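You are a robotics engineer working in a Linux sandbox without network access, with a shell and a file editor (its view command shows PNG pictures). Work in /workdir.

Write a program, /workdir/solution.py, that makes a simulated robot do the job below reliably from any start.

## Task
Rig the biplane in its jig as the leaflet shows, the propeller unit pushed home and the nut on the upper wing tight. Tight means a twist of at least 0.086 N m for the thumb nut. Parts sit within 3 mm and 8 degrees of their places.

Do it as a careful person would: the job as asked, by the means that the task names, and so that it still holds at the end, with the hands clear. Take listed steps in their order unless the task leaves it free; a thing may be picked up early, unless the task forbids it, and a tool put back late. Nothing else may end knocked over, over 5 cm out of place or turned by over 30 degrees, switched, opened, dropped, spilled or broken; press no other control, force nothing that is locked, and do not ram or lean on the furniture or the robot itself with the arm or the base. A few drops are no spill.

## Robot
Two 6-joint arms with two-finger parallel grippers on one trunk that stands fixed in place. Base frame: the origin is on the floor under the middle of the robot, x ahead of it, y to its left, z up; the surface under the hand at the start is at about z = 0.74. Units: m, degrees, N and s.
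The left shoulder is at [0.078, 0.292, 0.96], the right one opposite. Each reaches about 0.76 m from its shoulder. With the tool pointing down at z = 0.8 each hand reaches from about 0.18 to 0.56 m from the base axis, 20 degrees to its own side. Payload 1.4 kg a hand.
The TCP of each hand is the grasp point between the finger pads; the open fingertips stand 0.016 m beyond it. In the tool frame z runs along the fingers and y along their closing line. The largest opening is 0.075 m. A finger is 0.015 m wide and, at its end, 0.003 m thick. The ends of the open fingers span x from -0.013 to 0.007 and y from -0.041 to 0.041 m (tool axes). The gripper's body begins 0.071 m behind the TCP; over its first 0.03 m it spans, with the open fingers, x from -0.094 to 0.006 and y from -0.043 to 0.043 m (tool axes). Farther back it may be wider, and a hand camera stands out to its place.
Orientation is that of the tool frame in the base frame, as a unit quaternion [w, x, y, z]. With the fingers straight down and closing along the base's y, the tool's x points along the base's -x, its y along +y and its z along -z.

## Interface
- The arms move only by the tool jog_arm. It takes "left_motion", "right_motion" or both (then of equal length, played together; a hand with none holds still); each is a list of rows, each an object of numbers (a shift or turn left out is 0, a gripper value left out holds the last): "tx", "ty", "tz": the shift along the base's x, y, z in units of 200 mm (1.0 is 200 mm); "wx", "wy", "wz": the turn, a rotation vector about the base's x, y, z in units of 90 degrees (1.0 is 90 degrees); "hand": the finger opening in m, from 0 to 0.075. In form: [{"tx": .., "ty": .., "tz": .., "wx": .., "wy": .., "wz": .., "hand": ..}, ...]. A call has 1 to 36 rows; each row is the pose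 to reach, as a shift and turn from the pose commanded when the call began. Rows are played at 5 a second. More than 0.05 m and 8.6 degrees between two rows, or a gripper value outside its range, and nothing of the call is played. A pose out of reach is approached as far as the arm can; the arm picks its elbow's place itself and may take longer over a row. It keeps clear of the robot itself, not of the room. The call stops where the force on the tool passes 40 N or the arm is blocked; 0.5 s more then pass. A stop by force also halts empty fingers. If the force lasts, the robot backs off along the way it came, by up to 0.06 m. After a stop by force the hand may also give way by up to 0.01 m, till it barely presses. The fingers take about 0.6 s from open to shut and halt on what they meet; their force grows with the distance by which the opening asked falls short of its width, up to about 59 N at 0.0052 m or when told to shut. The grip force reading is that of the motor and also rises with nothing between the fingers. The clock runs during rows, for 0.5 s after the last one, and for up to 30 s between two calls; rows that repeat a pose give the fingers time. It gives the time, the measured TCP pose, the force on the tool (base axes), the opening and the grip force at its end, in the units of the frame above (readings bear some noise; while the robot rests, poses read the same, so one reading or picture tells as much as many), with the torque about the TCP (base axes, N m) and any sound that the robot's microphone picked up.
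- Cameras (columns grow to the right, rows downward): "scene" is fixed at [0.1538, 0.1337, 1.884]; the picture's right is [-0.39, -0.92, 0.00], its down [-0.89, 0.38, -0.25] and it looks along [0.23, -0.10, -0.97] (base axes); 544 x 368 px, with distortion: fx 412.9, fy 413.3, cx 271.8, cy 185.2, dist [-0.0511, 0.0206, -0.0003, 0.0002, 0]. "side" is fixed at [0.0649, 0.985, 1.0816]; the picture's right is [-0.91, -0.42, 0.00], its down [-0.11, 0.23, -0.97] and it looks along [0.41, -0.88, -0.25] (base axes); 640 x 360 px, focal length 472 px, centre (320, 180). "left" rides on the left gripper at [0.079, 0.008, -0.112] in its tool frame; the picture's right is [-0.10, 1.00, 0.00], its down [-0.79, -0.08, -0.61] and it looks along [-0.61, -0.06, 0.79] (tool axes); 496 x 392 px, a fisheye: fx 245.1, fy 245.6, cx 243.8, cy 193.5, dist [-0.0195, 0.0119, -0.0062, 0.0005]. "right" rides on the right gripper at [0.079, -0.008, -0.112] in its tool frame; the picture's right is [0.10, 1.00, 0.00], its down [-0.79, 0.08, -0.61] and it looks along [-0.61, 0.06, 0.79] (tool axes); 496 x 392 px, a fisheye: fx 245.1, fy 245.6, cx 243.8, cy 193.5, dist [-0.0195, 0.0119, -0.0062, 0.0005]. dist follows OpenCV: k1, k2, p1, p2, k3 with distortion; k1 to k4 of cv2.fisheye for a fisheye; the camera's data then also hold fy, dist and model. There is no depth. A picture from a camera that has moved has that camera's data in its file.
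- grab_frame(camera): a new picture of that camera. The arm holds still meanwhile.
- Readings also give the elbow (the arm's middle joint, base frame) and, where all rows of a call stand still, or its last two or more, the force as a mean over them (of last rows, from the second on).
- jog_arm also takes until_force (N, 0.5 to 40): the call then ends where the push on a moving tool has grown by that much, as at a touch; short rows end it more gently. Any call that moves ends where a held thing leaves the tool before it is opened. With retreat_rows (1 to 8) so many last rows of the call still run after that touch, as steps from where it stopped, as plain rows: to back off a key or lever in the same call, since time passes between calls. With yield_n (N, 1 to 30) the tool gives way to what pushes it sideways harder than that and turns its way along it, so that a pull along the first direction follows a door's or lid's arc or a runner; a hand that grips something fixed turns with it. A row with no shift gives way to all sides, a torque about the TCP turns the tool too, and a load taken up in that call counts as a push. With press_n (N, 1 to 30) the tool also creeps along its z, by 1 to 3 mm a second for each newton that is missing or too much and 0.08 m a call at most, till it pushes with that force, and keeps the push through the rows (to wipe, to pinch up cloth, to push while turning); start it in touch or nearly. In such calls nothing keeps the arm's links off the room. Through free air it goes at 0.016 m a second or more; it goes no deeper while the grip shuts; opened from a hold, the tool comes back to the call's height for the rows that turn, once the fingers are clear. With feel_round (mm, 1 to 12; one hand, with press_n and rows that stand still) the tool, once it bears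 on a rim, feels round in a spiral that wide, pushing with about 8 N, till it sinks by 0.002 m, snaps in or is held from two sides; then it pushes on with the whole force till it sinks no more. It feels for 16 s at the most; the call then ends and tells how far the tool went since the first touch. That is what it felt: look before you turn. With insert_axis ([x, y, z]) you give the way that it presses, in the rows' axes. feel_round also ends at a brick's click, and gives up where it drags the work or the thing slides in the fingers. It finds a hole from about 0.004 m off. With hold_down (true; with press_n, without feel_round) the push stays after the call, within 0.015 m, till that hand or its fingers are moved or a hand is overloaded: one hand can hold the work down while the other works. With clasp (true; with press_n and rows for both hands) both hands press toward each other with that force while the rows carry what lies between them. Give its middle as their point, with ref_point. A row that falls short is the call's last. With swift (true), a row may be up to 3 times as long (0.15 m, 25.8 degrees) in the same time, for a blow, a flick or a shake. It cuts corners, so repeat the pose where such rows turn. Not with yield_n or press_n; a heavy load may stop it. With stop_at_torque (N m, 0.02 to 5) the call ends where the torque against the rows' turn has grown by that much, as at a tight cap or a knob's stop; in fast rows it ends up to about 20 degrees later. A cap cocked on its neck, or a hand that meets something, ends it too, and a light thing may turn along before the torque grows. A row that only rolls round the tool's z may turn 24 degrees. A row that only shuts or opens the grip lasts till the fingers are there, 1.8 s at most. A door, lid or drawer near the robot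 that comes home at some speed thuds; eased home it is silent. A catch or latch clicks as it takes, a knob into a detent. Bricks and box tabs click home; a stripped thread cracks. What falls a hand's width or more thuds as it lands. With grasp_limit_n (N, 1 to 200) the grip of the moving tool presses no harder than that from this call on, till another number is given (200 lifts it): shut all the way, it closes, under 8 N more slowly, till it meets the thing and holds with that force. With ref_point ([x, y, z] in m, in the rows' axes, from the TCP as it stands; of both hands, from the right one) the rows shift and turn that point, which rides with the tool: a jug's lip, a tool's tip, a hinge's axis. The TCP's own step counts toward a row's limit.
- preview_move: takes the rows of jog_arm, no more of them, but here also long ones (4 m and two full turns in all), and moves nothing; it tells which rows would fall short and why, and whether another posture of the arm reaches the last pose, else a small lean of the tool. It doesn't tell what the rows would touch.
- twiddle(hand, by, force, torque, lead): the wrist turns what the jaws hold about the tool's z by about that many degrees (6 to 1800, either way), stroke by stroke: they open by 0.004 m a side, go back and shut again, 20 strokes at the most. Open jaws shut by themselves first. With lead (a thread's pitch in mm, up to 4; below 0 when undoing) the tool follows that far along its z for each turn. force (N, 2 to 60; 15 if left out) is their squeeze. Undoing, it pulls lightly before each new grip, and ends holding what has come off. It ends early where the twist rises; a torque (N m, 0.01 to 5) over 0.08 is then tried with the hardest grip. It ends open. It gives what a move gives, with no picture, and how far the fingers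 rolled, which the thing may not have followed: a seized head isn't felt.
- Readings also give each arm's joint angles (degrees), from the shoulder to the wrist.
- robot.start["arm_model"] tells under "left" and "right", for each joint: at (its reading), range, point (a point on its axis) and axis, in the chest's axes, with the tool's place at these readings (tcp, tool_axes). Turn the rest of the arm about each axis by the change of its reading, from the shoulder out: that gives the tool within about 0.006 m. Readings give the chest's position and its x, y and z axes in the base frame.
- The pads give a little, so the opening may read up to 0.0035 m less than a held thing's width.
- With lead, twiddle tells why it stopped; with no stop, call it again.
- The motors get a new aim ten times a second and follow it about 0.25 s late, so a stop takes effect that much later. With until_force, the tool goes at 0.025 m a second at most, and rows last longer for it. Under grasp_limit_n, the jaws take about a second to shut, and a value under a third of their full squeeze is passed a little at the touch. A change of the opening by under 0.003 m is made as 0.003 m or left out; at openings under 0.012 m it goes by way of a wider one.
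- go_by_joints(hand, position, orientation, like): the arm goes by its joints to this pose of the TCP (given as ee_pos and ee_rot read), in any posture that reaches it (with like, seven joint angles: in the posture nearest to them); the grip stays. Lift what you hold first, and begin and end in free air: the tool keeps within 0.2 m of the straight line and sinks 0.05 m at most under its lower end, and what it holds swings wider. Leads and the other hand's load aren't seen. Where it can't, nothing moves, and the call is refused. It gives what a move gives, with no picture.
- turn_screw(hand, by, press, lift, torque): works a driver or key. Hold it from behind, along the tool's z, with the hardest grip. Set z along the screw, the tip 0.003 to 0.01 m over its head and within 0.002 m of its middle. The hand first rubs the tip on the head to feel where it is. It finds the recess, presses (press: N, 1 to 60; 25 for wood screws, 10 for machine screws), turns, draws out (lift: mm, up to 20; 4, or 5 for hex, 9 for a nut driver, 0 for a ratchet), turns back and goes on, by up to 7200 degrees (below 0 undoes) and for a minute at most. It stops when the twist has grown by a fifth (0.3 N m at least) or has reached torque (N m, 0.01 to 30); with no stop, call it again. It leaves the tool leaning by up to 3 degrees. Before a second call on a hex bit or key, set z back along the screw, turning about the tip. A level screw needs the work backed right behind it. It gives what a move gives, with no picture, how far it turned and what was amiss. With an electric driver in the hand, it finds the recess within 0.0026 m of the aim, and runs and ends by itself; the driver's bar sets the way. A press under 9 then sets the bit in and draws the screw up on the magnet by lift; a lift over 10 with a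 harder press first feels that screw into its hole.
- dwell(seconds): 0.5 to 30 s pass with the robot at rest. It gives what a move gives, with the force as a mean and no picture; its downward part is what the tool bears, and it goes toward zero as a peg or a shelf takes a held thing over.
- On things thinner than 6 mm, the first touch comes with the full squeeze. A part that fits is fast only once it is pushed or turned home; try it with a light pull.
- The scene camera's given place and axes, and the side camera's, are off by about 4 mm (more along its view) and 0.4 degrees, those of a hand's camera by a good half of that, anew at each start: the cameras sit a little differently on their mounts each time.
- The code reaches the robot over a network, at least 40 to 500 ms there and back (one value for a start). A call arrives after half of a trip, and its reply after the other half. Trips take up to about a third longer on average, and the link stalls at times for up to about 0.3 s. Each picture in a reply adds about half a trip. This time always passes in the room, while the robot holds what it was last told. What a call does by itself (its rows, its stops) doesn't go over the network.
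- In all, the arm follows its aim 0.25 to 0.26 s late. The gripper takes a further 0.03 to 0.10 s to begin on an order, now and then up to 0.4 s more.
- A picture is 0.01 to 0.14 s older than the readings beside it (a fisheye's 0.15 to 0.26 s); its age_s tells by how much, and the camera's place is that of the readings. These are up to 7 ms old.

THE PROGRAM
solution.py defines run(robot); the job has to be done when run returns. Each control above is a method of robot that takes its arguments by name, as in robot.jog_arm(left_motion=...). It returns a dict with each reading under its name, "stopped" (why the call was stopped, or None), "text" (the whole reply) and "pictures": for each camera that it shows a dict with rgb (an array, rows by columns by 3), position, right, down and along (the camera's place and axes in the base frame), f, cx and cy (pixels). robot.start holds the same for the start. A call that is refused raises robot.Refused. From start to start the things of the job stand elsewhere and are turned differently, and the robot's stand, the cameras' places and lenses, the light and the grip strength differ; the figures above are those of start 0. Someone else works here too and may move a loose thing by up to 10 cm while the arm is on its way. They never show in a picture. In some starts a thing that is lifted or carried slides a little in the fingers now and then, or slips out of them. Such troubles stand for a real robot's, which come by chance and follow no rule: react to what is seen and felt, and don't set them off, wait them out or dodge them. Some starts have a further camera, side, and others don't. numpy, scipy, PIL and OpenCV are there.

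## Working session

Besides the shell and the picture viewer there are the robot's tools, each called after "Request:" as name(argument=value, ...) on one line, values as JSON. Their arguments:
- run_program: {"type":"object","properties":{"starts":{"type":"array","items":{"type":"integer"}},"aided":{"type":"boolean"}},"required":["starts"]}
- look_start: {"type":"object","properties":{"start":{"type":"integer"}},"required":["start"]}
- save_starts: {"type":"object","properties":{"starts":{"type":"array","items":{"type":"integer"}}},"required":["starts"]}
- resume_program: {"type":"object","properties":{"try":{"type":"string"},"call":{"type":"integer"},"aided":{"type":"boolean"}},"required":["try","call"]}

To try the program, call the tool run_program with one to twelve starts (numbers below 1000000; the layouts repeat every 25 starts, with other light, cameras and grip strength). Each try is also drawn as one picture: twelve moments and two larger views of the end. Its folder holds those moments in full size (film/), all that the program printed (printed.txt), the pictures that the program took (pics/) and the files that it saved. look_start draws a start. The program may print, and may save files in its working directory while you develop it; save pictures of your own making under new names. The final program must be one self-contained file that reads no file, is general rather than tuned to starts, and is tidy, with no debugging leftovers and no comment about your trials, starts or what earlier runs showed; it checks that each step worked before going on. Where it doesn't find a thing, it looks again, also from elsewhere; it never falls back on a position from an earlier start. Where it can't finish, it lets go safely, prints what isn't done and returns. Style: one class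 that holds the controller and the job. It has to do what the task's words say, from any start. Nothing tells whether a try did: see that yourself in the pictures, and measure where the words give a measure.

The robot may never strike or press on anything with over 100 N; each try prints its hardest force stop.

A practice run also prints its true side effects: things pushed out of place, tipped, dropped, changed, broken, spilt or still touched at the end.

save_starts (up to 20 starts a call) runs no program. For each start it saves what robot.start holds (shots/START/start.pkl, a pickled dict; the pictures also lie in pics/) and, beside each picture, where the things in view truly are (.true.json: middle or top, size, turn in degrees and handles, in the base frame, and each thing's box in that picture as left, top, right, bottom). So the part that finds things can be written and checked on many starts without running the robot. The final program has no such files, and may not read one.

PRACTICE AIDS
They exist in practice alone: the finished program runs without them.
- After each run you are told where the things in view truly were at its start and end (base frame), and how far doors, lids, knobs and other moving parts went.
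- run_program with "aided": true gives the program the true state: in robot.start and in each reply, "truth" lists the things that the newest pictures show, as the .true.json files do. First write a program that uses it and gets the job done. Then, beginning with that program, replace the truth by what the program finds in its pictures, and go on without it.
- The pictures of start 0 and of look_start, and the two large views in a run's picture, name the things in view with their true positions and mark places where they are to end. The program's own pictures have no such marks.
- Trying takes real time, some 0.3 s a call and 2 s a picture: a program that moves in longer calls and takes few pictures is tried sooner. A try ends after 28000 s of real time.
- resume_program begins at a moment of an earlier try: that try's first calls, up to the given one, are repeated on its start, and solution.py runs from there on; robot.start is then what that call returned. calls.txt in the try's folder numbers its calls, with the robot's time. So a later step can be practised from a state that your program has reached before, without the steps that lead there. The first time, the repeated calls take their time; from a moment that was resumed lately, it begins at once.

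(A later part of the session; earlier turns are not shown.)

```bash
cd /workdir; cat src/a_geometry.py src/b_models.py
```

```text
"""Rigs the wooden biplane in its jig.

Every thing on the bench has a small model made of convex solids.  One Kalman
filter holds the poses of all things and the errors of both arms and is fed
with the models' edges as found in the pictures.  Grips, views and paths are
planned on a height map, and the soft joints are nudged until a part stands
over its seat.  Lengths are in m and angles in rad, but the models are in mm.
"""
import contextlib
import itertools
from types import SimpleNamespace as Bag

import cv2
import numpy as np
from scipy.spatial import ConvexHull, cKDTree
from scipy.spatial.transform import Rotation

MM, DEG = 1e-3, np.pi / 180
X, Y, Z = np.eye(3)
HANDS = ("left", "right")
OTHER = {"left": "right", "right": "left"}


# ---------------------------------------------------------------- geometry

def norm(v):
    return np.linalg.norm(v, axis=-1)


def unit(v):
    return v / (norm(v)[..., None] + 1e-12)


def skew(v):
    """The matrices of the cross product with v."""
    v = np.asarray(v, float)
    m = np.zeros(v.shape + (3,))
    m[..., 2, 1], m[..., 0, 2], m[..., 1, 0] = v[..., 0], v[..., 1], v[..., 2]
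    return m - m.swapaxes(-1, -2)


def pose(place=(0, 0, 0), turn=(0, 0, 0)):
    """Poses (4 by 4) from places and rotation vectors."""
    place, turn = np.broadcast_arrays(np.asarray(place, float), np.asarray(turn, float))
    angle = np.sqrt((turn * turn).sum(-1))[..., None, None] + 1e-12
    k = skew(turn) / angle
    m = np.zeros(place.shape[:-1] + (4, 4))
    m[..., :3, :3] = np.eye(3) + np.sin(angle) * k + (1 - np.cos(angle)) * (k @ k)
    m[..., :3, 3], m[..., 3, 3] = place, 1
    return m


def turned(axis, angle):
    return pose(turn=np.multiply.outer(angle, axis))


def from_axes(x, y, z, place):
    m = pose(place + 0 * x)
    m[..., :3, :3] = np.stack([x, y, z], -1)
    return m


def upright(up):
    """The shortest turn that points a direction upward."""
    axis = np.cross(unit(np.array(up, float)), Z)
    return turned(unit(axis) if norm(axis) > 1e-6 else X, np.arctan2(norm(axis), unit(np.array(up, float))[2]))


def inverse(m):
    out = np.zeros(m.shape)
    out[..., :3, :3] = m[..., :3, :3].swapaxes(-1, -2)
    out[..., :3, 3:] = -out[..., :3, :3] @ m[..., :3, 3:]
    out[..., 3, 3] = 1
    return out


def apply(m, points):
    """Points (n by 3) or one point, moved by one pose or by many."""
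    points = np.asarray(points, float)
    if points.ndim == 1:
        return m[..., :3, :3] @ points + m[..., :3, 3]
    return points @ m[..., :3, :3].swapaxes(-1, -2) + m[..., None, :3, 3]


def rotvec(m):
    return Rotation.from_matrix(m[..., :3, :3]).as_rotvec()


def shifted(m, step):
    """The pose m, shifted and turned about its own origin by six numbers."""
    out = pose(turn=step[..., 3:]) @ m
    out[..., :3, 3] = m[..., :3, 3] + step[..., :3]
    return out


def difference(to, start):
    """The six numbers that take one pose to another."""
    return np.r_[to[:3, 3] - start[:3, 3], rotvec(to @ inverse(start))]


def lever(point):
    """Takes a shift and turn about the origin to the same about a point."""
    m = np.eye(6)
    m[:3, 3:] = -skew(point)
    return m


def pick(u, count):
    """Whole numbers under a count from numbers between -1 and 1."""
    return np.minimum((u + 1) / 2 * count, count - 1).astype(int)


def six(shift, turn):
    """Six numbers from shifts in mm and turns in degrees."""
    return np.r_[np.broadcast_to(shift, 3) * MM, np.broadcast_to(turn, 3) * DEG]


# -------------------------------------------------------------------- arms

UPPER_ARM, FOREARM, WRIST, TOOL = 0.264, (0.245, 0.06), 0.074, (0.1664, 0.044)
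JOINT_PLACES = [(0, 0, 0), (0.02, 0, 0), (0, 0, UPPER_ARM), (FOREARM[0], 0, FOREARM[1]), (WRIST, 0, 0), (0, 0, 0)]
JOINT_AXES = np.array([Z, Y, Y, Y, Z, X])
JOINT_SIGNS = {"left": np.array([-1, 1, 1, 1, 1, -1]), "right": np.array([1, 1, 1, 1, -1, 1])}
JOINT_LOW = np.array([-110, -70, -57, -85, -78, -115]) * DEG
JOINT_HIGH = np.array([110, 110, 78, 85, 78, 115]) * DEG
FLANGE = pose((TOOL[0], 0, -TOOL[1]), 90 * DEG * Y)
STIFFNESS = np.array([80, 80, 80, 10, 10, 10.0])
# The middle and the half width of the band in which a command doesn't move a joint, and how they grow with each N m of load.
FRICTION = np.array([[0, 0, 0, 0, 0, 0], [0.6, 0.62, 0.7, 1.4, 1.25, 0.9]]) * DEG
LOAD_FRICTION = np.array([[0, -0.028, -0.03, 0, 0, 0], [0, 0.108, 0.07, 0, 0, 0]]) * DEG
PULSE = np.array([0.95, 2.6, 1.5, 1.5, 1.55, 1.15]) * DEG
PULSE_GAIN = np.array([0.38, 0.7, 0.45, 0.42, 0.45, 0.42])
SCATTER = np.array([0.06, 0.2, 0.22, 0.12, 0.07, 0.07]) * DEG


def links(base, q):
    """The frames of the six links and of the tool."""
    out = [base]
    for j in range(6):
        out.append(out[-1] @ pose(JOINT_PLACES[j], q[..., j, None] * JOINT_AXES[j]))
    return np.stack(out[1:] + [out[-1] @ FLANGE], -3)


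def screws(frames):
    """How the tool moves about the origin with each joint (6 by 6)."""
    axes = (frames[..., :6, :3, :3] @ JOINT_AXES[:, :, None])[..., 0]
    return np.concatenate([np.cross(frames[..., :6, :3, 3], axes), axes], -1).swapaxes(-1, -2)


def weight_torques(frames):
    """What the arm's own weight asks of each joint."""
    masses = [(0, 0, 0, 0), (1.3, 0, 0, 0.13), (1.0, 0.12, 0, 0.03), (0.45, 0.04, 0, 0.02), (0.4, 0.02, 0, 0.02), (0.8, 0.075, 0, -0.005)]
    twists, total, out = screws(frames), 0, []
    for j in reversed(range(6)):
        force = -9.81 * masses[j][0] * Z
        moment = np.cross(apply(frames[..., j, :, :], masses[j][1:]), force)
        total = total + np.concatenate([force + 0 * moment, moment], -1)
        out.append((twists[..., j] * total).sum(-1))
    return np.stack(out[::-1], -1)


def joints_for(base, tool):
    """The joint angles of tool poses; out of reach the elbow's is beyond its range."""
    m = inverse(base) @ tool
    wrist = m[..., :3, 3] - TOOL[0] * m[..., :3, 2] - TOOL[1] * m[..., :3, 0]
    q1 = np.arctan2(wrist[..., 1], wrist[..., 0])
    m = turned(Z, -q1) @ m
    along, across = m[..., :3, 2], m[..., :3, 1]
    q5 = np.arcsin(np.clip(along[..., 1], -1, 1))
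    pitch = np.arctan2(-along[..., 2], along[..., 0])
    sin, cos = np.sin(pitch), np.cos(pitch)
    level = across[..., 1] * np.cos(q5) - (across[..., 0] * cos - across[..., 2] * sin) * np.sin(q5)
    q6 = np.arctan2(across[..., 0] * sin + across[..., 2] * cos, level)
    r = np.hypot(wrist[..., 0], wrist[..., 1]) - JOINT_PLACES[1][0] - WRIST * cos
    z = wrist[..., 2] + WRIST * sin
    forearm = np.hypot(*FOREARM)
    bend = np.arccos(np.clip((r * r + z * z - UPPER_ARM**2 - forearm**2) / (2 * UPPER_ARM * forearm), -1, 1))
    q2 = np.arctan2(r, z) - np.arctan2(forearm * np.sin(bend), UPPER_ARM + forearm * np.cos(bend))
    q3 = bend - np.arctan2(*FOREARM)
    return np.stack([q1, q2, q3, pitch - q2 - q3, q5, q6], -1)


def joint_room(q):
    """How far the joints are from the nearest end of a range."""
    return np.minimum(q - JOINT_LOW, JOINT_HIGH - q).min(-1)


# ------------------------------------------------------------------ models

PAINTS = dict(
    green=(100, 140, 112), mdf=(200, 145, 85), burnt=(62, 34, 20), grey=(66, 66, 74), red=(205, 62, 55),
    cream=(240, 235, 210), blue=(52, 92, 190), birch=(215, 180, 120), walnut=(130, 75, 35), yellow=(225, 195, 40),
    steel=(190, 190, 195), orange=(225, 110, 35), black=(40, 40, 42), hole=(30, 22, 20), paper=(225, 222, 215),
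    robot=(80, 77, 77))
BOTH = (-1, 1)


def hull(points, paint, side=None, axis=2):
    """A convex solid; its faces that don't look along the axis may have another paint."""
    return np.array(points, float), paint, side, axis


def prism(outline, a, b, paint, side=None, axis=2):
    return hull([np.insert(np.array(p, float), axis, h) for h in (a, b) for p in outline], paint, side, axis)


def box(x0, x1, y0, y1, z0, z1, paint, side=None, axis=2):
    return hull(list(itertools.product((x0, x1), (y0, y1), (z0, z1))), paint, side, axis)


def ring(u, v, r, n=12):
    return [(u + r * np.cos(a), v + r * np.sin(a)) for a in (np.arange(n) + 0.5) * 2 * np.pi / n]


def oblong(u, v, du, dv):
    return [(u + i * du, v + j * dv) for i in BOTH for j in BOTH]


def mirrored(outline):
    return [(u, k * v) for u, v in outline for k in BOTH]


def rod(u, v, r, a, b, paint, axis=2, n=8):
    return prism(ring(u, v, r, n), a, b, paint, None, axis)


def mark(outline, level, paint, axis=2):
    """A patch of paint, or a hole's mouth, on a face."""
    return prism(outline, level - 0.03, level + 0.03, paint, "flat", axis)


def room():
    """The robot's stand, mast and shoulders, with the berth that its controller gives them, and a floor for the hands."""
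    return [box(-100, 168, -480, 480, 0, 930, "grey"), box(-100, 65, -65, 65, 0, 1900, "grey"), box(-100, 1020, -920, 920, 0, 600, "grey")] + [
        rod(60, k * 300, 72, 0, 1060, "grey") for k in BOTH]


def bench():
    return [box(-150, 332, -469, 488.6, -25, 0, "green")]


def jig():
    plate, top, post, thick, wide, notch, ears = 8.6, 44.8, 80, 3, 16, 58.4, 63.5
    solids = [box(-68, 135.7, -110, 110, 0, plate, "mdf"),
              box(post - thick, post + thick, -wide, wide, plate, notch, "mdf", "burnt", 0)]
    for k in BOTH:
        solids += [box(-24, 24, k * 50, k * 60, plate, top, "mdf", "burnt", 1),
                   rod(-12, k * 55, 1.8, top, 52.6, "steel"),
                   prism([(k * 5.9, notch), (k * wide, notch), (k * wide, ears), (k * 10.3, ears)], post - thick, post + thick, "mdf", "burnt", 0)]
        solids += [mark(ring(0, 26.8, 9.1, 14), k * y, "burnt", 1) for y in (50, 60)]
        solids += [mark(ring(x, k * 100, 3.6, 8), plate, "steel") for x in (-58, 126)]
    return solids


def rack():
    x0, x1, plate = -32.8, 201.3, 4.9
    return [box(x0, x1, -69.8, 69.8, 0, plate, "grey")] + [box(x0, x1, k * 32, k * 40, plate, 14.7, "grey") for k in BOTH]


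def stand():
    plate, x0, x1, wide, top = 4.7, -26.8, -18.8, 22, 43.6
    solids = [box(-90.8, 79.1, -46, 46, 0, plate, "grey"), box(x0, x1, -wide, wide, plate, top, "grey"),
              box(54.1, 60, -16, 16, plate, 58.4, "grey")]
    for k in BOTH:
        solids += [box(x0, x1, k * 13.9, k * wide, top, 50.6, "grey"), mark(ring(-10.9, k * 32.1, 3.2, 8), plate, "steel")]
    return solids


def tray():
    plate = 5
    return [box(-154.8, 44.7, -67.7, 67.7, 0, plate, "grey"), box(-15, 15, -56, 56, plate, 15.5, "grey"),
            box(-133.8, -115.8, -8.8, 8.8, plate, 19.6, "grey"), box(-113.8, -104, -4.8, 4.8, plate, 24.7, "grey")]


def leaflet():
    return [prism([(x + k, z) for x, z in ((-68, 0), (15, 290)) for k in (0, 3)], -211, 211, "paper", None, 1)]


def wing(paint):
    return prism(mirrored([(-26, 128), (-20, 137), (-6, 140), (14, 138), (26, 130)]), 0, 4, paint)


def lower_wing():
    top, middle, span, long, inner, socket, slot, wide = 4, -2, 96, 11.5, 8.2, 11, 2, 5
    solids = [wing("red")]
    for k in BOTH:
        solids += [box(-22, 22, k * 14.7, k * 17.1, top, 8.8, "burnt"), mark(oblong(-12, k * 55, 2.2, 2.2), top, "hole")]
        for j in BOTH:
            solids += [box(middle - long, middle + long, k * span + j * slot, k * span + j * wide, top, socket, "burnt"),
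                       box(middle + j * inner, middle + j * long, k * span - slot, k * span + slot, top, socket, "birch", "burnt")]
    return solids


def upper_wing():
    top = 4
    solids = [wing("cream")]
    for k in BOTH:
        solids += [mark(oblong(k * 9, 0, 2.2, 2.2), top, "hole"), mark(oblong(2, k * 96, 8.4, 1.9), top, "hole"),
                   mark([(-24, k * 48.5), (-24, k * 59.8), (24.3, k * 79.5), (24.3, k * 68)], top, "red")]
    return solids


def tailplane():
    top = 3
    return [prism(mirrored([(-19, 16.3), (-12.2, 46), (-2.2, 54), (11.8, 54), (19, 46)]), 0, top, "red"),
            mark(oblong(0, 0, 6.4, 1.6), top, "hole")] + [mark(oblong(k * 13, 0, 1.6, 1.6), top, "hole") for k in BOTH]


def fuselage():
    nose, kink, waist, boom, end, wide, slim, top, belly, deck, under = -57.9, -42.5, 38, 72.3, 135, 13, 7.7, 28, -4.9, 24.4, 10.2
    notch, lip, tail, axle, low, track = 26.2, 27.8, 116, -44, -23, 32
    sides = [[(nose, 0), (waist, 0), (waist, top), (kink, top), (nose, 25.9)],
             [(nose, 0), (nose, -3.2), (kink, belly), (-lip, belly), (-notch, -3), (-notch, 0)],
             [(notch, 0), (notch, -3), (lip, belly), (waist, belly), (waist, 0)]]
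    solids = [prism(outline, -wide, wide, "blue", None, 1) for outline in sides]
    solids += [hull([(x, k * w, z) for x, w, *levels in ((waist, wide, belly, top), (boom, slim, under, deck)) for k in BOTH for z in levels], "blue"),
               box(boom, end, -slim, slim, under, deck, "blue"),
               rod(-13, 0, 1.9, top, 62.8, "steel"),
               hull([(x, y, z) for r, z in ((2.1, top), (2.1, 54.3), (0.7, 56.8)) for x, y in ring(5, 0, r, 8)], "birch"),
               mark(ring(29, 0, 7.5, 14), top, "grey"), mark(oblong(tail, 0, 6.4, 1.7), deck, "hole"),
               mark(oblong(0, 13, 7.2, 6.5), nose, "hole", 0),
               prism([(116.5, under), (123.5, under), (132.7, -1.2), (128.5, -1.2)], -1.5, 1.5, "walnut", None, 1)]
    for k in BOTH:
        solids += [rod(tail + k * 13, 0, 1.5, deck, 28.4, "birch", n=6), mark(oblong(-9.3, 12, 46.5, 2.1), k * wide, "cream", 1),
                   rod(axle, low, 14, k * (track - 2), k * (track + 2), "black", 1, 14),
                   mark(ring(axle, low, 8.3, 12), k * (track + 2.3), "cream", 1),
                   prism([(k * 6.5, belly), (k * 13, belly), (k * (track - 2), low + 0.5), (k * (track - 2), low - 5)], axle - 4, axle + 4, "walnut", None, 0)]
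    return solids


def strut():
    tab, wide, waist, foot, lower, upper, head = 8, 11.2, 6, 11, 24.2, 41, 53.9
    pieces = [[(6, 0), (tab, 2), (tab, foot)], [(wide, foot), (wide, 15.3), (waist, lower)], [(waist, lower), (waist, upper)],
              [(waist, upper), (wide, 50.5), (wide, head)], [(tab, head), (tab, 57.4), (6.3, 59.6)]]
    return [prism([(k * w, z) for w, z in piece for k in BOTH], -1.5, 1.5, "walnut", "burnt", 1) for piece in pieces]


def fin():
    foot, root, half = 12, 15, 1.5
    return [prism([(-13.5, root), (-5.1, 40.6), (4, 50.7), (16.1, 49.9), (21.3, 36), (18.5, root)], -half, half, "cream", None, 1),
            box(-6.6, 6.6, -half, half, 0, foot, "cream"), box(-9, 9, -half, half, foot, root, "cream")] + [
        mark(oblong(10.9, 32.4, 3.2, 15.5), k * half, "red", 1) for k in BOTH]


def propeller():
    front, half, bevel, hub, thick, pitch = -20, 10.8, 1.1, -26.5, 0.9, 0.4
    cowling = [(front / 2 + i * (-front / 2 - a), j * (half - b), k * (half - c))
               for a, b, c in bevel * (1 - np.eye(3)) for i, j, k in itertools.product(BOTH, repeat=3)]
    blades = [hull([(hub - i * pitch * w + j * thick, k * y, k * i * w) for y, w in ((3.8, 2.4), (20, 6.1), (39.7, 5.5), (48, 1.8))
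                    for i in BOTH for j in BOTH], "orange") for k in BOTH]
    spinner = hull([(x, y, z) for x, r in ((front, 4.1), (-28.5, 4.1), (-34, 1.1)) for y, z in ring(0, 0, r, 10)], "orange")
    return [hull(cowling, "steel"), prism(mirrored([(0, 6), (12.8, 6), (14, 4.7)]), -5.9, 5.9, "birch", "burnt"), spinner] + blades


def pylon():
    top = 22
    return [prism([(i * x, j * y) for x, y in ((17, 4.4), (16, 6)) for i in BOTH for j in BOTH], 0, top, "birch")] + [
        mark(oblong(k * 9, 0, 2.3, 2.3), z, "hole") for k in BOTH for z in (0, top)]


def nut():
    neck, top = 3.5, 12.8
    return [rod(0, 0, 9.9, neck, top, "yellow", n=20), rod(0, 0, 6.5, 0, neck, "yellow", n=12)] + [mark(ring(0, 0, 2.1, 8), z, "hole") for z in (0, top)]


def finger(k, *corners):
    """A piece of a finger from corners (x, inner y, outer y, z)."""
    return hull([(x, k * y, z) for x, inner, outer, z in corners for y in (inner, outer)], "robot")


# Where shut fingers can push: a place (mm), its normal and how far (degrees) that may be from the push.
FINGER_FACES = [((0.5, 0, 16), Z, 35)] + [((-2, k * 4.2, 8), (0, k * 0.985, 0.17), 7) for k in BOTH]
FINGERTIP = np.array([(x, y, 16) for x in (-6, 7) for y in (-3, 3)]) * MM
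FINGER_RIMS = [[(-6, 0.2, 14), (-13.6, 0.2, 5.4), (-17.8, 0.1, 0), (-46, 2.4, -27.2)],
               [(6.6, 24.5, -53.2), (6.4, 11.2, -21.1), (5.9, 7.3, -9.2), (6.7, 2.5, 13.9)]]


def robot_pieces():
    """Each piece of an arm: its link (6 is the tool), its jaw, the spacing of its skin, its solids."""
    pieces = []
    for k in BOTH:
        pieces += [(6, k, 2.5, [finger(k, (7, 0, 3, 16), (-6, 0, 3, 16), (7, 0, 5.8, 0), (-18.5, 0, 5, 0))]),
                   (6, k, 6, [finger(k, (7, 0, 5.8, 0), (-18.5, 0, 5, 0), (7, 0, 14.5, -28), (-48, 2, 11, -28))]),
                   (6, k, 14, [finger(k, (8, 0, 14.5, -28), (-48, 2, 11, -28), (8, 6, 27, -56), (-94, 6, 22, -42), (-94, 6, 33, -66), (0, 6, 30, -66))])]
    camera = prism([(88, -105), (70, -119), (84, -137), (102, -123)], -19, 19, "robot", None, 1)
    return pieces + [(6, 0, 14, [box(-94, 7, -43, 43, -95, -57, "robot")]), (6, 0, 7, [camera]),
                     (6, 0, 12, [box(-15, 80, -10, 10, -133, -118, "robot")]), (6, 0, 24, [rod(-44, 0, 33, -195, -95, "robot")]),
                     (3, 0, 30, [box(-35, 105, -38, 38, -35, 75, "robot")]),
                     (2, 0, 40, [prism([(-35, -35), (-35, 35), (50, 95), (245, 95), (245, 25), (40, -35)], -40, 40, "robot", None, 1)]),
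                     (1, 0, 50, [box(-38, 38, -48, 48, 60, 295, "robot")])]


def skin_of(corners, spacing):
    """Points all over a convex solid."""
    points = []
    for triangle in corners[ConvexHull(corners).simplices]:
        n = int(2 * norm(triangle - np.roll(triangle, 1, 0)).max() / spacing) + 1
        i, j = np.triu_indices(n + 1)
        points.append(np.c_[i, j - i, n - j] / n @ triangle)
    points = np.vstack(points)
    order = np.argsort(-norm(points - corners.mean(0)))
    tree, taken, kept = cKDTree(points), np.zeros(len(points), bool), []
    for i in order:
        if not taken[i]:
            kept.append(i)
            taken[tree.query_ball_point(points[i], 0.75 * spacing)] = True
    return points[kept]


def build(solids, spacing=None):
    """Faces, edges and, given a spacing, skin points of a model."""
    shape = Bag(solids=[], paints=[], spacing=spacing and spacing * MM)
    corners, planes, edges, flat, skin = [], [], [], [], []
    for points, paint, side, axis in solids:
        points, own = points * MM, []
        for plane in ConvexHull(points).equations:
            if not any(plane[:3] @ other[:3] > 0.99999 for other in own):
                own.append(plane)
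        own = np.array(own)
        on = np.abs(points @ own[:, :3].T + own[:, 3]) < 2e-6
        for a, b in itertools.combinations(range(len(own)), 2):
            shared = np.flatnonzero(on[:, a] & on[:, b])
            if len(shared) > 1:
                along = points[shared] @ np.cross(own[a, :3], own[b, :3])
                i, j = shared[along.argmin()], shared[along.argmax()]
                if norm(points[i] - points[j]) > 0.4 * MM:
                    edges.append((len(corners) + i, len(corners) + j, len(planes) + a, len(planes) + b))
        shape.paints += [side if side in PAINTS and abs(plane[axis]) < 0.9 else paint for plane in own]
        shape.solids.append(Bag(faces=slice(len(planes), len(planes) + len(own)), points=points, flat=side == "flat"))
        flat += [side == "flat"] * len(own)
        corners += list(points)
        planes += list(own)
        if spacing and side != "flat":
            skin += [(point, paint) for point in skin_of(points, shape.spacing)]
    shape.corners, shape.edges, planes = np.array(corners), np.array(edges), np.array(planes)
    shape.normals, shape.offsets = planes[:, :3], -planes[:, 3]
    shape.colours = np.array([PAINTS[paint] for paint in shape.paints], float)
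    first, second = shape.edges[:, 2:].T
    shape.sharp = ((shape.normals[first] * shape.normals[second]).sum(1) < 0.8) & ~np.array(flat)[first]
    shape.centres = np.array([(s.points.min(0) + s.points.max(0)) / 2 for s in shape.solids])
    shape.radii = np.array([norm(s.points - c).max() for s, c in zip(shape.solids, shape.centres)])
    shape.middle = (shape.corners.min(0) + shape.corners.max(0)) / 2
    shape.radius = norm(shape.corners - shape.middle).max()
    shape.skin, shape.skin_paints = np.array([point for point, _ in skin]), np.array([paint for _, paint in skin])
    return shape




def touches(shape, points, margin):
    """Which points lie within a margin of a model."""
    flat, found = points.reshape(-1, 3), np.zeros(points.size // 3, bool)
    near = np.flatnonzero(((flat > shape.corners.min(0) - margin) & (flat < shape.corners.max(0) + margin)).all(1))
    for solid in shape.solids:
        if not solid.flat:
            found[near] |= (flat[near] @ shape.normals[solid.faces].T < shape.offsets[solid.faces] + margin).all(1)
    return found.reshape(points.shape[:-1])
```

```bash
cd /workdir; cat src/c_vision.py src/d_kit.py
```

```text
# ------------------------------------------------------------------ vision

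def lens_of(picture):
    return Bag(focal=np.array([picture["f"], picture.get("fy", picture["f"])]), centre=np.array([picture["cx"], picture["cy"]]),
               fisheye=picture.get("model") == "fisheye", k=np.array(picture.get("dist", np.zeros(5)), float),
               size=np.array(picture["rgb"].shape[1::-1]))


def camera_pose(picture):
    axes = Rotation.from_matrix(np.array([picture["right"], picture["down"], picture["along"]]).T)
    return pose(picture["position"], axes.as_rotvec())


def project(lens, points):
    """Pixels of points in the camera's frame."""
    k = lens.k
    if lens.fisheye:
        r = np.hypot(points[..., 0], points[..., 1]) + 1e-12
        angle = np.arctan2(r, points[..., 2])
        s = np.minimum(angle * angle, 2.2)
        m = points[..., :2] * (angle * (1 + s * (k[0] + s * (k[1] + s * (k[2] + s * k[3])))) / r)[..., None]
    else:
        m = points[..., :2] / np.maximum(points[..., 2:], 1e-3)
        x, y = m[..., 0], m[..., 1]
        s = np.minimum(x * x + y * y, 1.5)
        m = m * (1 + s * (k[0] + s * (k[1] + s * k[4])))[..., None] + np.stack(
            [2 * k[2] * x * y + k[3] * (s + 2 * x * x), k[2] * (s + 2 * y * y) + 2 * k[3] * x * y], -1)
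    return m * lens.focal + lens.centre


def rays_of(lens, pixels):
    m, k = (pixels - lens.centre) / lens.focal, lens.k
    if lens.fisheye:
        angle = r = norm(m) + 1e-12
        for _ in range(4):
            s = np.minimum(angle * angle, 2.2)
            angle = r / (1 + s * (k[0] + s * (k[1] + s * (k[2] + s * k[3]))))
        return np.concatenate([m * (np.sin(angle) / r)[..., None], np.cos(angle)[..., None]], -1)
    rays = np.concatenate([m, np.ones_like(m[..., :1])], -1)
    for _ in range(4):
        rays[..., :2] += (pixels - project(lens, rays)) / lens.focal
    return unit(rays)


def in_picture(lens, pixels):
    inside = (pixels > 4).all(-1) & (pixels < lens.size - 5).all(-1)
    return inside & (norm(pixels - lens.centre) < 1.02 * lens.focal[0]) if lens.fisheye else inside


def cones(centres, radii, rays):
    """Which rays from the origin meet which balls."""
    far = norm(centres)
    limit = np.where(far > radii, np.sqrt(np.maximum(far**2 - radii**2, 0)), -9)
    return centres @ rays.T >= limit[:, None]


def cast(bodies, eye, rays):
    """What each ray of a camera meets first among bodies (shape, pose)."""
    n = len(rays)
    hit = Bag(body=np.full(n, -1), face=np.zeros(n, int), depth=np.full(n, 9.0), colour=np.full((n, 3), np.nan), normal=np.zeros((n, 3)))
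    back = inverse(eye)
    middles = apply(back, [apply(place, shape.middle) for shape, place in bodies])
    for i, near in enumerate(cones(middles, np.array([shape.radius for shape, _ in bodies]), rays)):
        if not near.any():
            continue
        (shape, place), near = bodies[i], np.flatnonzero(near)
        own = inverse(place) @ eye
        ways, gaps = rays[near] @ own[:3, :3].T, shape.offsets - shape.normals @ own[:3, 3]
        maybe = cones(shape.centres - own[:3, 3], shape.radii, ways)
        for s in np.flatnonzero(maybe.any(1)):
            faces, k = shape.solids[s].faces, near[maybe[s]]
            slope = shape.normals[faces] @ ways[maybe[s]].T + 1e-12
            depth = gaps[faces, None] / slope
            entry = np.where(slope < 0, depth, -9)
            face, entry = entry.argmax(0), entry.max(0)
            nearer = (entry < np.where(slope >= 0, depth, 9).min(0)) & (entry > 0) & (entry < hit.depth[k])
            k = k[nearer]
            hit.depth[k], hit.face[k], hit.body[k] = entry[nearer], faces.start + face[nearer], i
    for i in np.unique(hit.body[hit.body >= 0]):
        (shape, place), k = bodies[i], hit.body == i
        hit.normal[k] = shape.normals[hit.face[k]] @ place[:3, :3].T
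        hit.colour[k] = shape.colours[hit.face[k]] * (0.68 + 0.32 * hit.normal[k, 2:])
    return hit


def subset(bag, keep):
    return Bag(**{key: value[keep] for key, value in vars(bag).items()})


def tone(colour):
    return np.log(np.maximum(colour, 0) + 12)


def chroma(tones):
    return tones - tones.mean(-1, keepdims=True)


def edge_points(shape, own, lens, spacing):
    """Points along the edges that a model, posed in the camera's frame, turns to the camera."""
    front = shape.normals @ inverse(own)[:3, 3] > shape.offsets
    first, second = front[shape.edges[:, 2]], front[shape.edges[:, 3]]
    edges = shape.edges[(first ^ second) | (first & second & shape.sharp)]
    a, b = apply(own, shape.corners[edges[:, 0]]), apply(own, shape.corners[edges[:, 1]])
    arc = np.arccos(np.clip((unit(a) * unit(b)).sum(1), -1, 1))
    length = arc * lens.focal[0]
    due = length / np.minimum(spacing * np.sqrt(np.maximum(length / 60, 1)), np.maximum(length, 2))
    count = np.where(due < 1, np.diff(np.floor(np.cumsum(due * (due < 1))), prepend=0), np.round(due)).astype(int)
    e = np.repeat(np.arange(len(edges)), count)
    share = (np.arange(len(e)) - np.repeat(np.cumsum(count) - count, count) + 0.5) / count[e]
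    near, far = np.sin((1 - share) * arc[e]) / norm(a)[e], np.sin(share * arc[e]) / norm(b)[e]
    share = far / (near + far)
    points = a[e] + share[:, None] * (b - a)[e]
    pixel = project(lens, points)
    normal = unit(project(lens, points + 1e-4 * (b - a)[e]) - pixel)[:, ::-1] * [-1, 1]
    found = Bag(edge=edges[e], share=share, point=apply(inverse(own), points), pixel=pixel, normal=normal, depth=norm(points), length=length[e])
    return subset(found, (points[:, 2] > 0.4 * found.depth) & in_picture(lens, pixel))


def outline(bodies, wanted, lens, eye, spacing, ignored=()):
    """The visible edge points of some bodies, with the tones expected on their two sides."""
    parts = [edge_points(bodies[i][0], inverse(eye) @ bodies[i][1], lens, spacing) for i in wanted]
    edges = Bag(**{key: np.concatenate([vars(part)[key] for part in parts]) for key in vars(parts[0])})
    edges.body = np.repeat(wanted, [len(part.depth) for part in parts])
    probes = edges.pixel[:, None] + np.array([-2, -0.4, 0.4, 2])[:, None] * edges.normal[:, None]
    hit = cast(bodies, eye, rays_of(lens, probes).reshape(-1, 3))
    body, face, depth = hit.body.reshape(-1, 4), hit.face.reshape(-1, 4)[:, 1:3], hit.depth.reshape(-1, 4)[:, 1:3]
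    tones, normal = tone(hit.colour).reshape(-1, 4, 3), hit.normal.reshape(-1, 4, 3)
    own = (body[:, 1:3] == edges.body[:, None]) & ((face == edges.edge[:, 2:3]) | (face == edges.edge[:, 3:]))
    shows = ~(np.abs(tones[:, 2] - tones[:, 1]).max(1) < 0.03) | (np.ptp(depth, axis=1) > 4 * MM) | ((normal[:, 1] * normal[:, 2]).sum(1) < 0.8)
    outer, inner = tones[:, [0, 3]], tones[:, [1, 2]]
    edges.sides = np.where(np.isnan(outer), inner, (outer + inner) / 2)
    edges.weight = 1 / (1 + 4 * np.nan_to_num(np.abs(outer - inner)).max((1, 2)))
    edges.contrast = np.nan_to_num(np.abs(edges.sides[:, 1] - edges.sides[:, 0]).max(1), nan=0.3)
    return subset(edges, own.any(1) & shows & (depth.min(1) > 0.97 * edges.depth) & ~np.isin(body, ignored).any(1))


def match(image, edges, reach, tint):
    """Adds to edge points the likeliest steps of colour along their normals, and how well these fit."""
    step, gap = (0.5, 3) if reach < 10 else (1.0, 2)
    along = np.arange(-reach - (gap + 1) * step, reach + (gap + 1.1) * step, step)
    points = edges.pixel[:, None] + along[:, None] * edges.normal[:, None]
    aside = (edges.normal[:, ::-1] * [1, -1] * np.clip(edges.length / 5, 0.3, 1.3)[:, None])[:, None]
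    profile = sum(cv2.remap(image, (points + k * aside).astype(np.float32), None, cv2.INTER_CUBIC, borderMode=cv2.BORDER_REPLICATE)
                  for k in (-1, 0, 1)) / 3
    light = np.maximum(profile, 1)**1.5
    grain = 10.5 * np.cbrt((light[:, 2 * gap:] + light[:, :-2 * gap]).mean(2) / 2)[:, 1:-1]
    slope = norm(light[:, gap + 1:1 - gap] - light[:, gap - 1:-gap - 1]) / (2 * step)
    before, here, after = slope[:, :-2], slope[:, 1:-1], slope[:, 2:]
    offsets = along[gap + 1:-gap - 1] + step * 0.5 * (before - after) / np.minimum(before - 2 * here + after, -1e-6)
    strength = ((here >= before) & (here > after)) * here**2 / (here**2 + grain**2)
    peaks = np.argsort(-strength, 1)[:, :max(4, int(reach / 2))]
    rows = np.arange(len(peaks))[:, None]
    seen = tone(np.stack([profile[rows, peaks + 1], profile[rows, peaks + 1 + 2 * gap]], 2)) - tint
    known = ~np.isnan(edges.sides[:, None, :, 0])
    expected = np.nan_to_num(edges.sides)[:, None]
    rise = 0.8 * (expected[:, :, 1] - expected[:, :, 0])
    miss, vivid = seen[:, :, 1] - seen[:, :, 0] - rise, norm(chroma(rise))
    cost = (norm(chroma(miss)) / (0.09 + 0.35 * vivid))**2 + (miss.mean(2) / (0.3 + 0.35 * np.abs(rise.mean(2))))**2
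    each = (norm(chroma(seen - expected)) / (0.2 + 0.3 * vivid[..., None]))**2 + ((seen - expected).mean(3) / 0.7)**2
    cost = np.where(known.all(2), cost + 0.4 * each.sum(2), 1 + (each * known).sum(2))
    edges.offsets, edges.scores = offsets[rows, peaks], strength[rows, peaks] * np.exp(-cost / 2)
    return edges


def choose(edges, moved, sigma):
    """How far edge points that have moved along their normals are from their steps, and how surely."""
    miss = edges.offsets - moved[:, None]
    odds = edges.scores * np.exp(-0.5 * (miss / sigma)**2)
    total = odds.sum(1)
    return (odds * miss).sum(1) / (total + 1e-12), total / (total + 0.08)


def edge_slopes(lens, eye, points, normals):
    """Pixels of points, and how they move along their normals as the points move about the origin."""
    local = apply(inverse(eye), points)
    pixels = project(lens, local + 1e-5 * np.vstack([0 * X, X, Y, Z])[:, None])
    slope = ((pixels[1:] - pixels[0]) * normals).sum(2).T / 1e-5 @ eye[:3, :3].T
    return pixels[0], np.c_[slope, np.cross(points, slope)]


def best_step(edges, slopes, covariance, rng):
    """The likeliest small motion of edge points, searched among draws from its covariance."""
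    values, vectors = np.linalg.eigh(covariance)
    root = vectors * np.sqrt(np.maximum(values, 0))
    moves = slopes @ root
    spread, span = np.sqrt((moves**2).sum(1).mean()), int(np.abs(edges.offsets[edges.scores > 0]).max(initial=0)) + 8
    grid, rows = np.arange(-2 * span, 2 * span + 1) / 2, np.arange(len(moves))
    draws = 1.2 * rng.normal(size=(2500, 6))
    draws[0] = 0
    for width in np.geomspace(np.clip(spread / 3.5, 0.9, 4.5), 0.9, 4):
        odds = (edges.scores[:, None] * np.exp(-0.5 * ((edges.offsets[:, None] - grid[:, None]) / width)**2)).max(2)
        table = np.log1p(odds / 0.15) * edges.weight[:, None]**0.5
        cells = np.clip(np.rint(2 * (draws @ moves.T + span)).astype(int), 0, len(grid) - 1)
        merit = table[rows, cells].sum(1) * 0.3 - 0.5 * (draws**2).sum(1)
        elite = draws[np.argsort(-merit)[:25]]
        scatter = np.linalg.cholesky(np.linalg.inv(moves.T @ moves / len(moves) / (0.4 * width)**2 + 6 * np.eye(6)))
        draws = np.vstack([elite, np.repeat(elite, 24, 0) + rng.normal(size=(600, 6)) @ scatter.T])
    return root @ elite[0]


# -------------------------------------------------------------- height maps

MAP_ORIGIN, MAP_CELLS = np.array([-0.1, -0.92]), (1120, 1840)


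def height_map(bodies):
    """The highest point over each square millimetre of the room."""
    heights = np.zeros(MAP_CELLS, np.float32)
    for shape, place in bodies:
        normals = shape.normals @ place[:3, :3].T
        offsets = shape.offsets + normals @ place[:3, 3]
        for solid in shape.solids:
            if solid.flat:
                continue
            points = apply(place, solid.points)
            cells = (points[:, :2] - MAP_ORIGIN) / MM
            low, high = np.clip([np.floor(cells.min(0)), np.ceil(cells.max(0)) + 1], 0, MAP_CELLS).astype(int)
            if (high <= low).any():
                continue
            x, y = (np.float32(MAP_ORIGIN[k] + MM * np.arange(low[k], high[k])) for k in (0, 1))
            top = np.full(high - low, points[:, 2].max(), np.float32)
            for normal, offset in zip(normals[solid.faces], offsets[solid.faces]):
                if 0.15 < normal[2] < 0.99999:
                    top = np.minimum(top, (offset - normal[0] * x[:, None] - normal[1] * y) / normal[2])
            inside = np.zeros(high - low, np.uint8)
            cv2.fillConvexPoly(inside, cv2.convexHull(np.rint(16 * (cells - low)[:, ::-1]).astype(np.int32)), 1, shift=4)
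            patch = heights[low[0]:high[0], low[1]:high[1]]
            patch[:] = np.maximum(patch, top * inside)
    return {0: (heights, 1)}


def height_at(terrain, points, radius=0.0):
    """The highest point within about a radius of each of the points."""
    radius = int(round(1.25**np.round(np.log(radius / MM) / np.log(1.25)))) if radius >= 0.5 * MM else 0
    if radius not in terrain:
        heights, cell = terrain[0]
        while cell * 6 <= radius and cell < 16:
            heights, cell = np.maximum(heights[::2], heights[1::2]), cell * 2
            heights = np.maximum(heights[:, ::2], heights[:, 1::2])
        size = 2 * int(round(radius / cell)) + 1
        terrain[radius] = cv2.dilate(heights, cv2.getStructuringElement(cv2.MORPH_ELLIPSE, (size, size))), cell
    heights, cell = terrain[radius]
    i, j = (np.clip(((points[..., k] - MAP_ORIGIN[k]) / MM + 0.5).astype(int) // cell, 0, heights.shape[k] - 1) for k in (0, 1))
    return heights[i, j]


# --------------------------------------------------------------------- kit

# Where the things are laid out, in mm from the jig, and how loosely (mm, degrees).
FIXTURES = dict(
    jig=(jig, (0, 0, 0), 8, 1), bench=(bench, (0, 0, 0), 8, 1), rack=(rack, (-70, 305, 0), 8, 1), stand=(stand, (13, -215, 0), 8, 1),
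    tray=(tray, (72, -365, 0), 8, 1), leaflet=(leaflet, (245, -20, 0), 25, 3))


def site(centre, spread, yaw, width, slant=0, cost=0, count=2, roll=0):
    """Where a part can be gripped (mm), how the closing line is turned from y, and how far it may slant about y (degrees)."""
    return centre, spread, yaw, count, width, slant, cost, roll


def part(model, paint, ups, sites, symmetry=(Z, 1, False), slack=0, holder=None, home=None):
    """A part: the ways it lies, its grips, its symmetry (axis, count, whether it flips), the tilt that it shrugs off, its holder."""
    return Bag(model=model, paint=paint, ups=ups, sites=sites, symmetry=symmetry, slack=slack, holder=holder, home=home)


def seat(on, at, depth, keys, way=-Z, slack=0, play=0.35, rest=0.8, seesaw=None):
    """A part's seat: on what and where it is, how deep the way in goes, the points that have to meet their mates, the tilt
    that it bears, how well they have to be lined up, how far short of home it may be let go (mm) and, if a push there tips
    the plane, the pivot and two corners of each patch that then rises."""
    return Bag(on=on, at=np.array(at) * MM, depth=depth * MM, keys=np.array(keys) * MM, way=way, slack=slack, play=play * MM,
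               rest=rest * MM, seesaw=seesaw and np.array(seesaw) * MM)


WING_SITES = [site((0, 0, 2), (0, 85, 0), 90, 52, 12)] * 3 + [site((0, 0, 3.3), (0, 85, 0), 90, 52, cost=1)]
STRUT_SITES = [site((0, 0, 42), (3, 0, 12), 0, 3)] * 2 + [site((0, 0, 35), (0, 3, 9), 90, 12, cost=3)]
PARTS = {
    "lower wing": part(lower_wing, "red", [Z, -Z], WING_SITES, holder="rack", home=(0, 0, 14.8)),
    "fuselage": part(fuselage, "blue", [(-0.203, 0, 0.979), Z, (0, 0.94, 0.3), (0, -0.94, 0.3)],
                     [site((-5, 0, 18), (40, 0, 6), 0, 26)] * 3 + [site((97, 0, 18), (22, 0, 3), 0, 15.6, cost=2)], slack=12),
    "tailplane": part(tailplane, "red", [Z, -Z], [site((0.5, 0, 1.5), (0, 32, 0), 90, 37.5, 18)] * 3 + [site((0, 0, 3.3), (0, 16, 0), 90, 38, cost=1)],
                      holder="rack", home=(162, 0, 14.8)),
    "fin": part(fin, "cream", [Y, -Y], [site((4, 0, 35), (7, 0, 9), 0, 3)] * 2 + [site((5, 0, 27), (0, 3, 5), 90, 28.5, 13, 3)],
                holder="tray", home=(0, -36, 5)),
    "propeller": part(propeller, "orange", [Z, -Z], [site((-10, 0, 1), (4, 0, 5), 0, 22)], (X, 2, False), 12),
    "pylon": part(pylon, "birch", [Z, Y, X], [site((0, 0, 11), (10, 0, 7), 0, 12), site((0, 0, 11), (0, 3, 7), 90, 34, cost=1),
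                                              site((0, 0, 11), (8, 2, 0), 0, 22, cost=1, roll=90)], (Z, 2, True), 14),
    "left strut": part(strut, "walnut", [Y], STRUT_SITES, (Z, 2, False), holder="tray", home=(0, 36, 5)),
    "right strut": part(strut, "walnut", [Y], STRUT_SITES, (Z, 2, False), holder="tray", home=(0, 0, 5)),
    "upper wing": part(upper_wing, "cream", [Z, -Z], WING_SITES, holder="rack", home=(82, 0, 14.8)),
    "nut": part(nut, "yellow", [Z, Y, -Z], [site((0, 0, 8.2), (0, 0, 3), 0, 19.6, count=120)] * 3 + [site((0, 0, 6.4), (2, 2, 0), 0, 12.8, 0, 1, 120, 90)],
                (Z, 120, False), 25),
}
TAIL_SEESAW = [(80, 0, 10), (-48, -3, 28), (38, 3, 28)]
DECKS = [(-42, -6, 32), (-30, 6, 32), (26, -6, 32), (38, 6, 32)]
SEATS = {
    "lower wing": seat("jig", (0, 0, 44.8), 7.8, [(-12, -55, 0), (-12, 55, 0)]),
    "fuselage": seat("lower wing", (0, 0, 4), 5, [(-26, 0, -5), (60, 0, 5)]),
    "tailplane": seat("fuselage", (116, 0, 24.4), 4, [(-13, 0, 0), (13, 0, 0)], slack=3, seesaw=TAIL_SEESAW),
    "fin": seat("fuselage", (116, 0, 15.2), 12, [(-6, 0, 0), (6, 0, 0)], seesaw=TAIL_SEESAW),
    "propeller": seat("fuselage", (-57.9, 0, 13), 14, [(14, -6, 0), (14, 6, 0)], X, play=0.4, rest=3.5),
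    "pylon": seat("fuselage", (-4, 0, 28), 35, [(-9, 0, 0), (9, 0, 0)]),
    "left strut": seat("lower wing", (-2, 96, 0), 11, [(-7, 0, 0), (7, 0, 0)], seesaw=[(-2, 60, 0), (-16, -130, 4), (16, -25, 4)] + DECKS),
    "right strut": seat("lower wing", (-2, -96, 0), 11, [(-7, 0, 0), (7, 0, 0)], seesaw=[(-2, -60, 0), (-16, 25, 4), (16, 70, 4)] + DECKS),
    "upper wing": seat("fuselage", (-4, 0, 50), 13, [(-9, 0, 0), (9, 0, 0), (0, -60, 0), (0, 60, 0)]),
    "nut": seat("fuselage", (-13, 0, 58.8), 4.2, [(0, 0, 0)]),
}
# The two parts that carry all others, and the parts that are locked in by a later one.
PLANE = ("lower wing", "fuselage")
LOCKS = {"fuselage": "upper wing", "tailplane": "fin", "pylon": "upper wing", "left strut": "upper wing", "right strut": "upper wing", "upper wing": "nut"}
TABLE, OPEN, SQUEEZE = 0.74, 0.075, 30
SPINNER, PAD = -34 * MM * X, 8 * MM * Z
# The nut's seat is where its thread takes; from there it is turned down onto the wing.
THREAD, NUT_GRIP, NUT_OPENING, STROKE = 4.8 * MM, 5.8 * MM * Z, 0.032, 110 * DEG
PARKED = np.array([25, -25, 30, 80, 0, 0]) * DEG
DRIFT = np.array([0.08, 0.08, 0.1, 0.2, 0.2, 0.2]) * DEG


def mismatch(seen, expected):
    """How badly tones seen fit tones expected, allowing for light and shade."""
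    miss = seen - expected
    return (norm(chroma(miss)) / (0.13 + 0.22 * norm(chroma(expected))))**2 + (miss.mean(-1) / 0.55)**2
```

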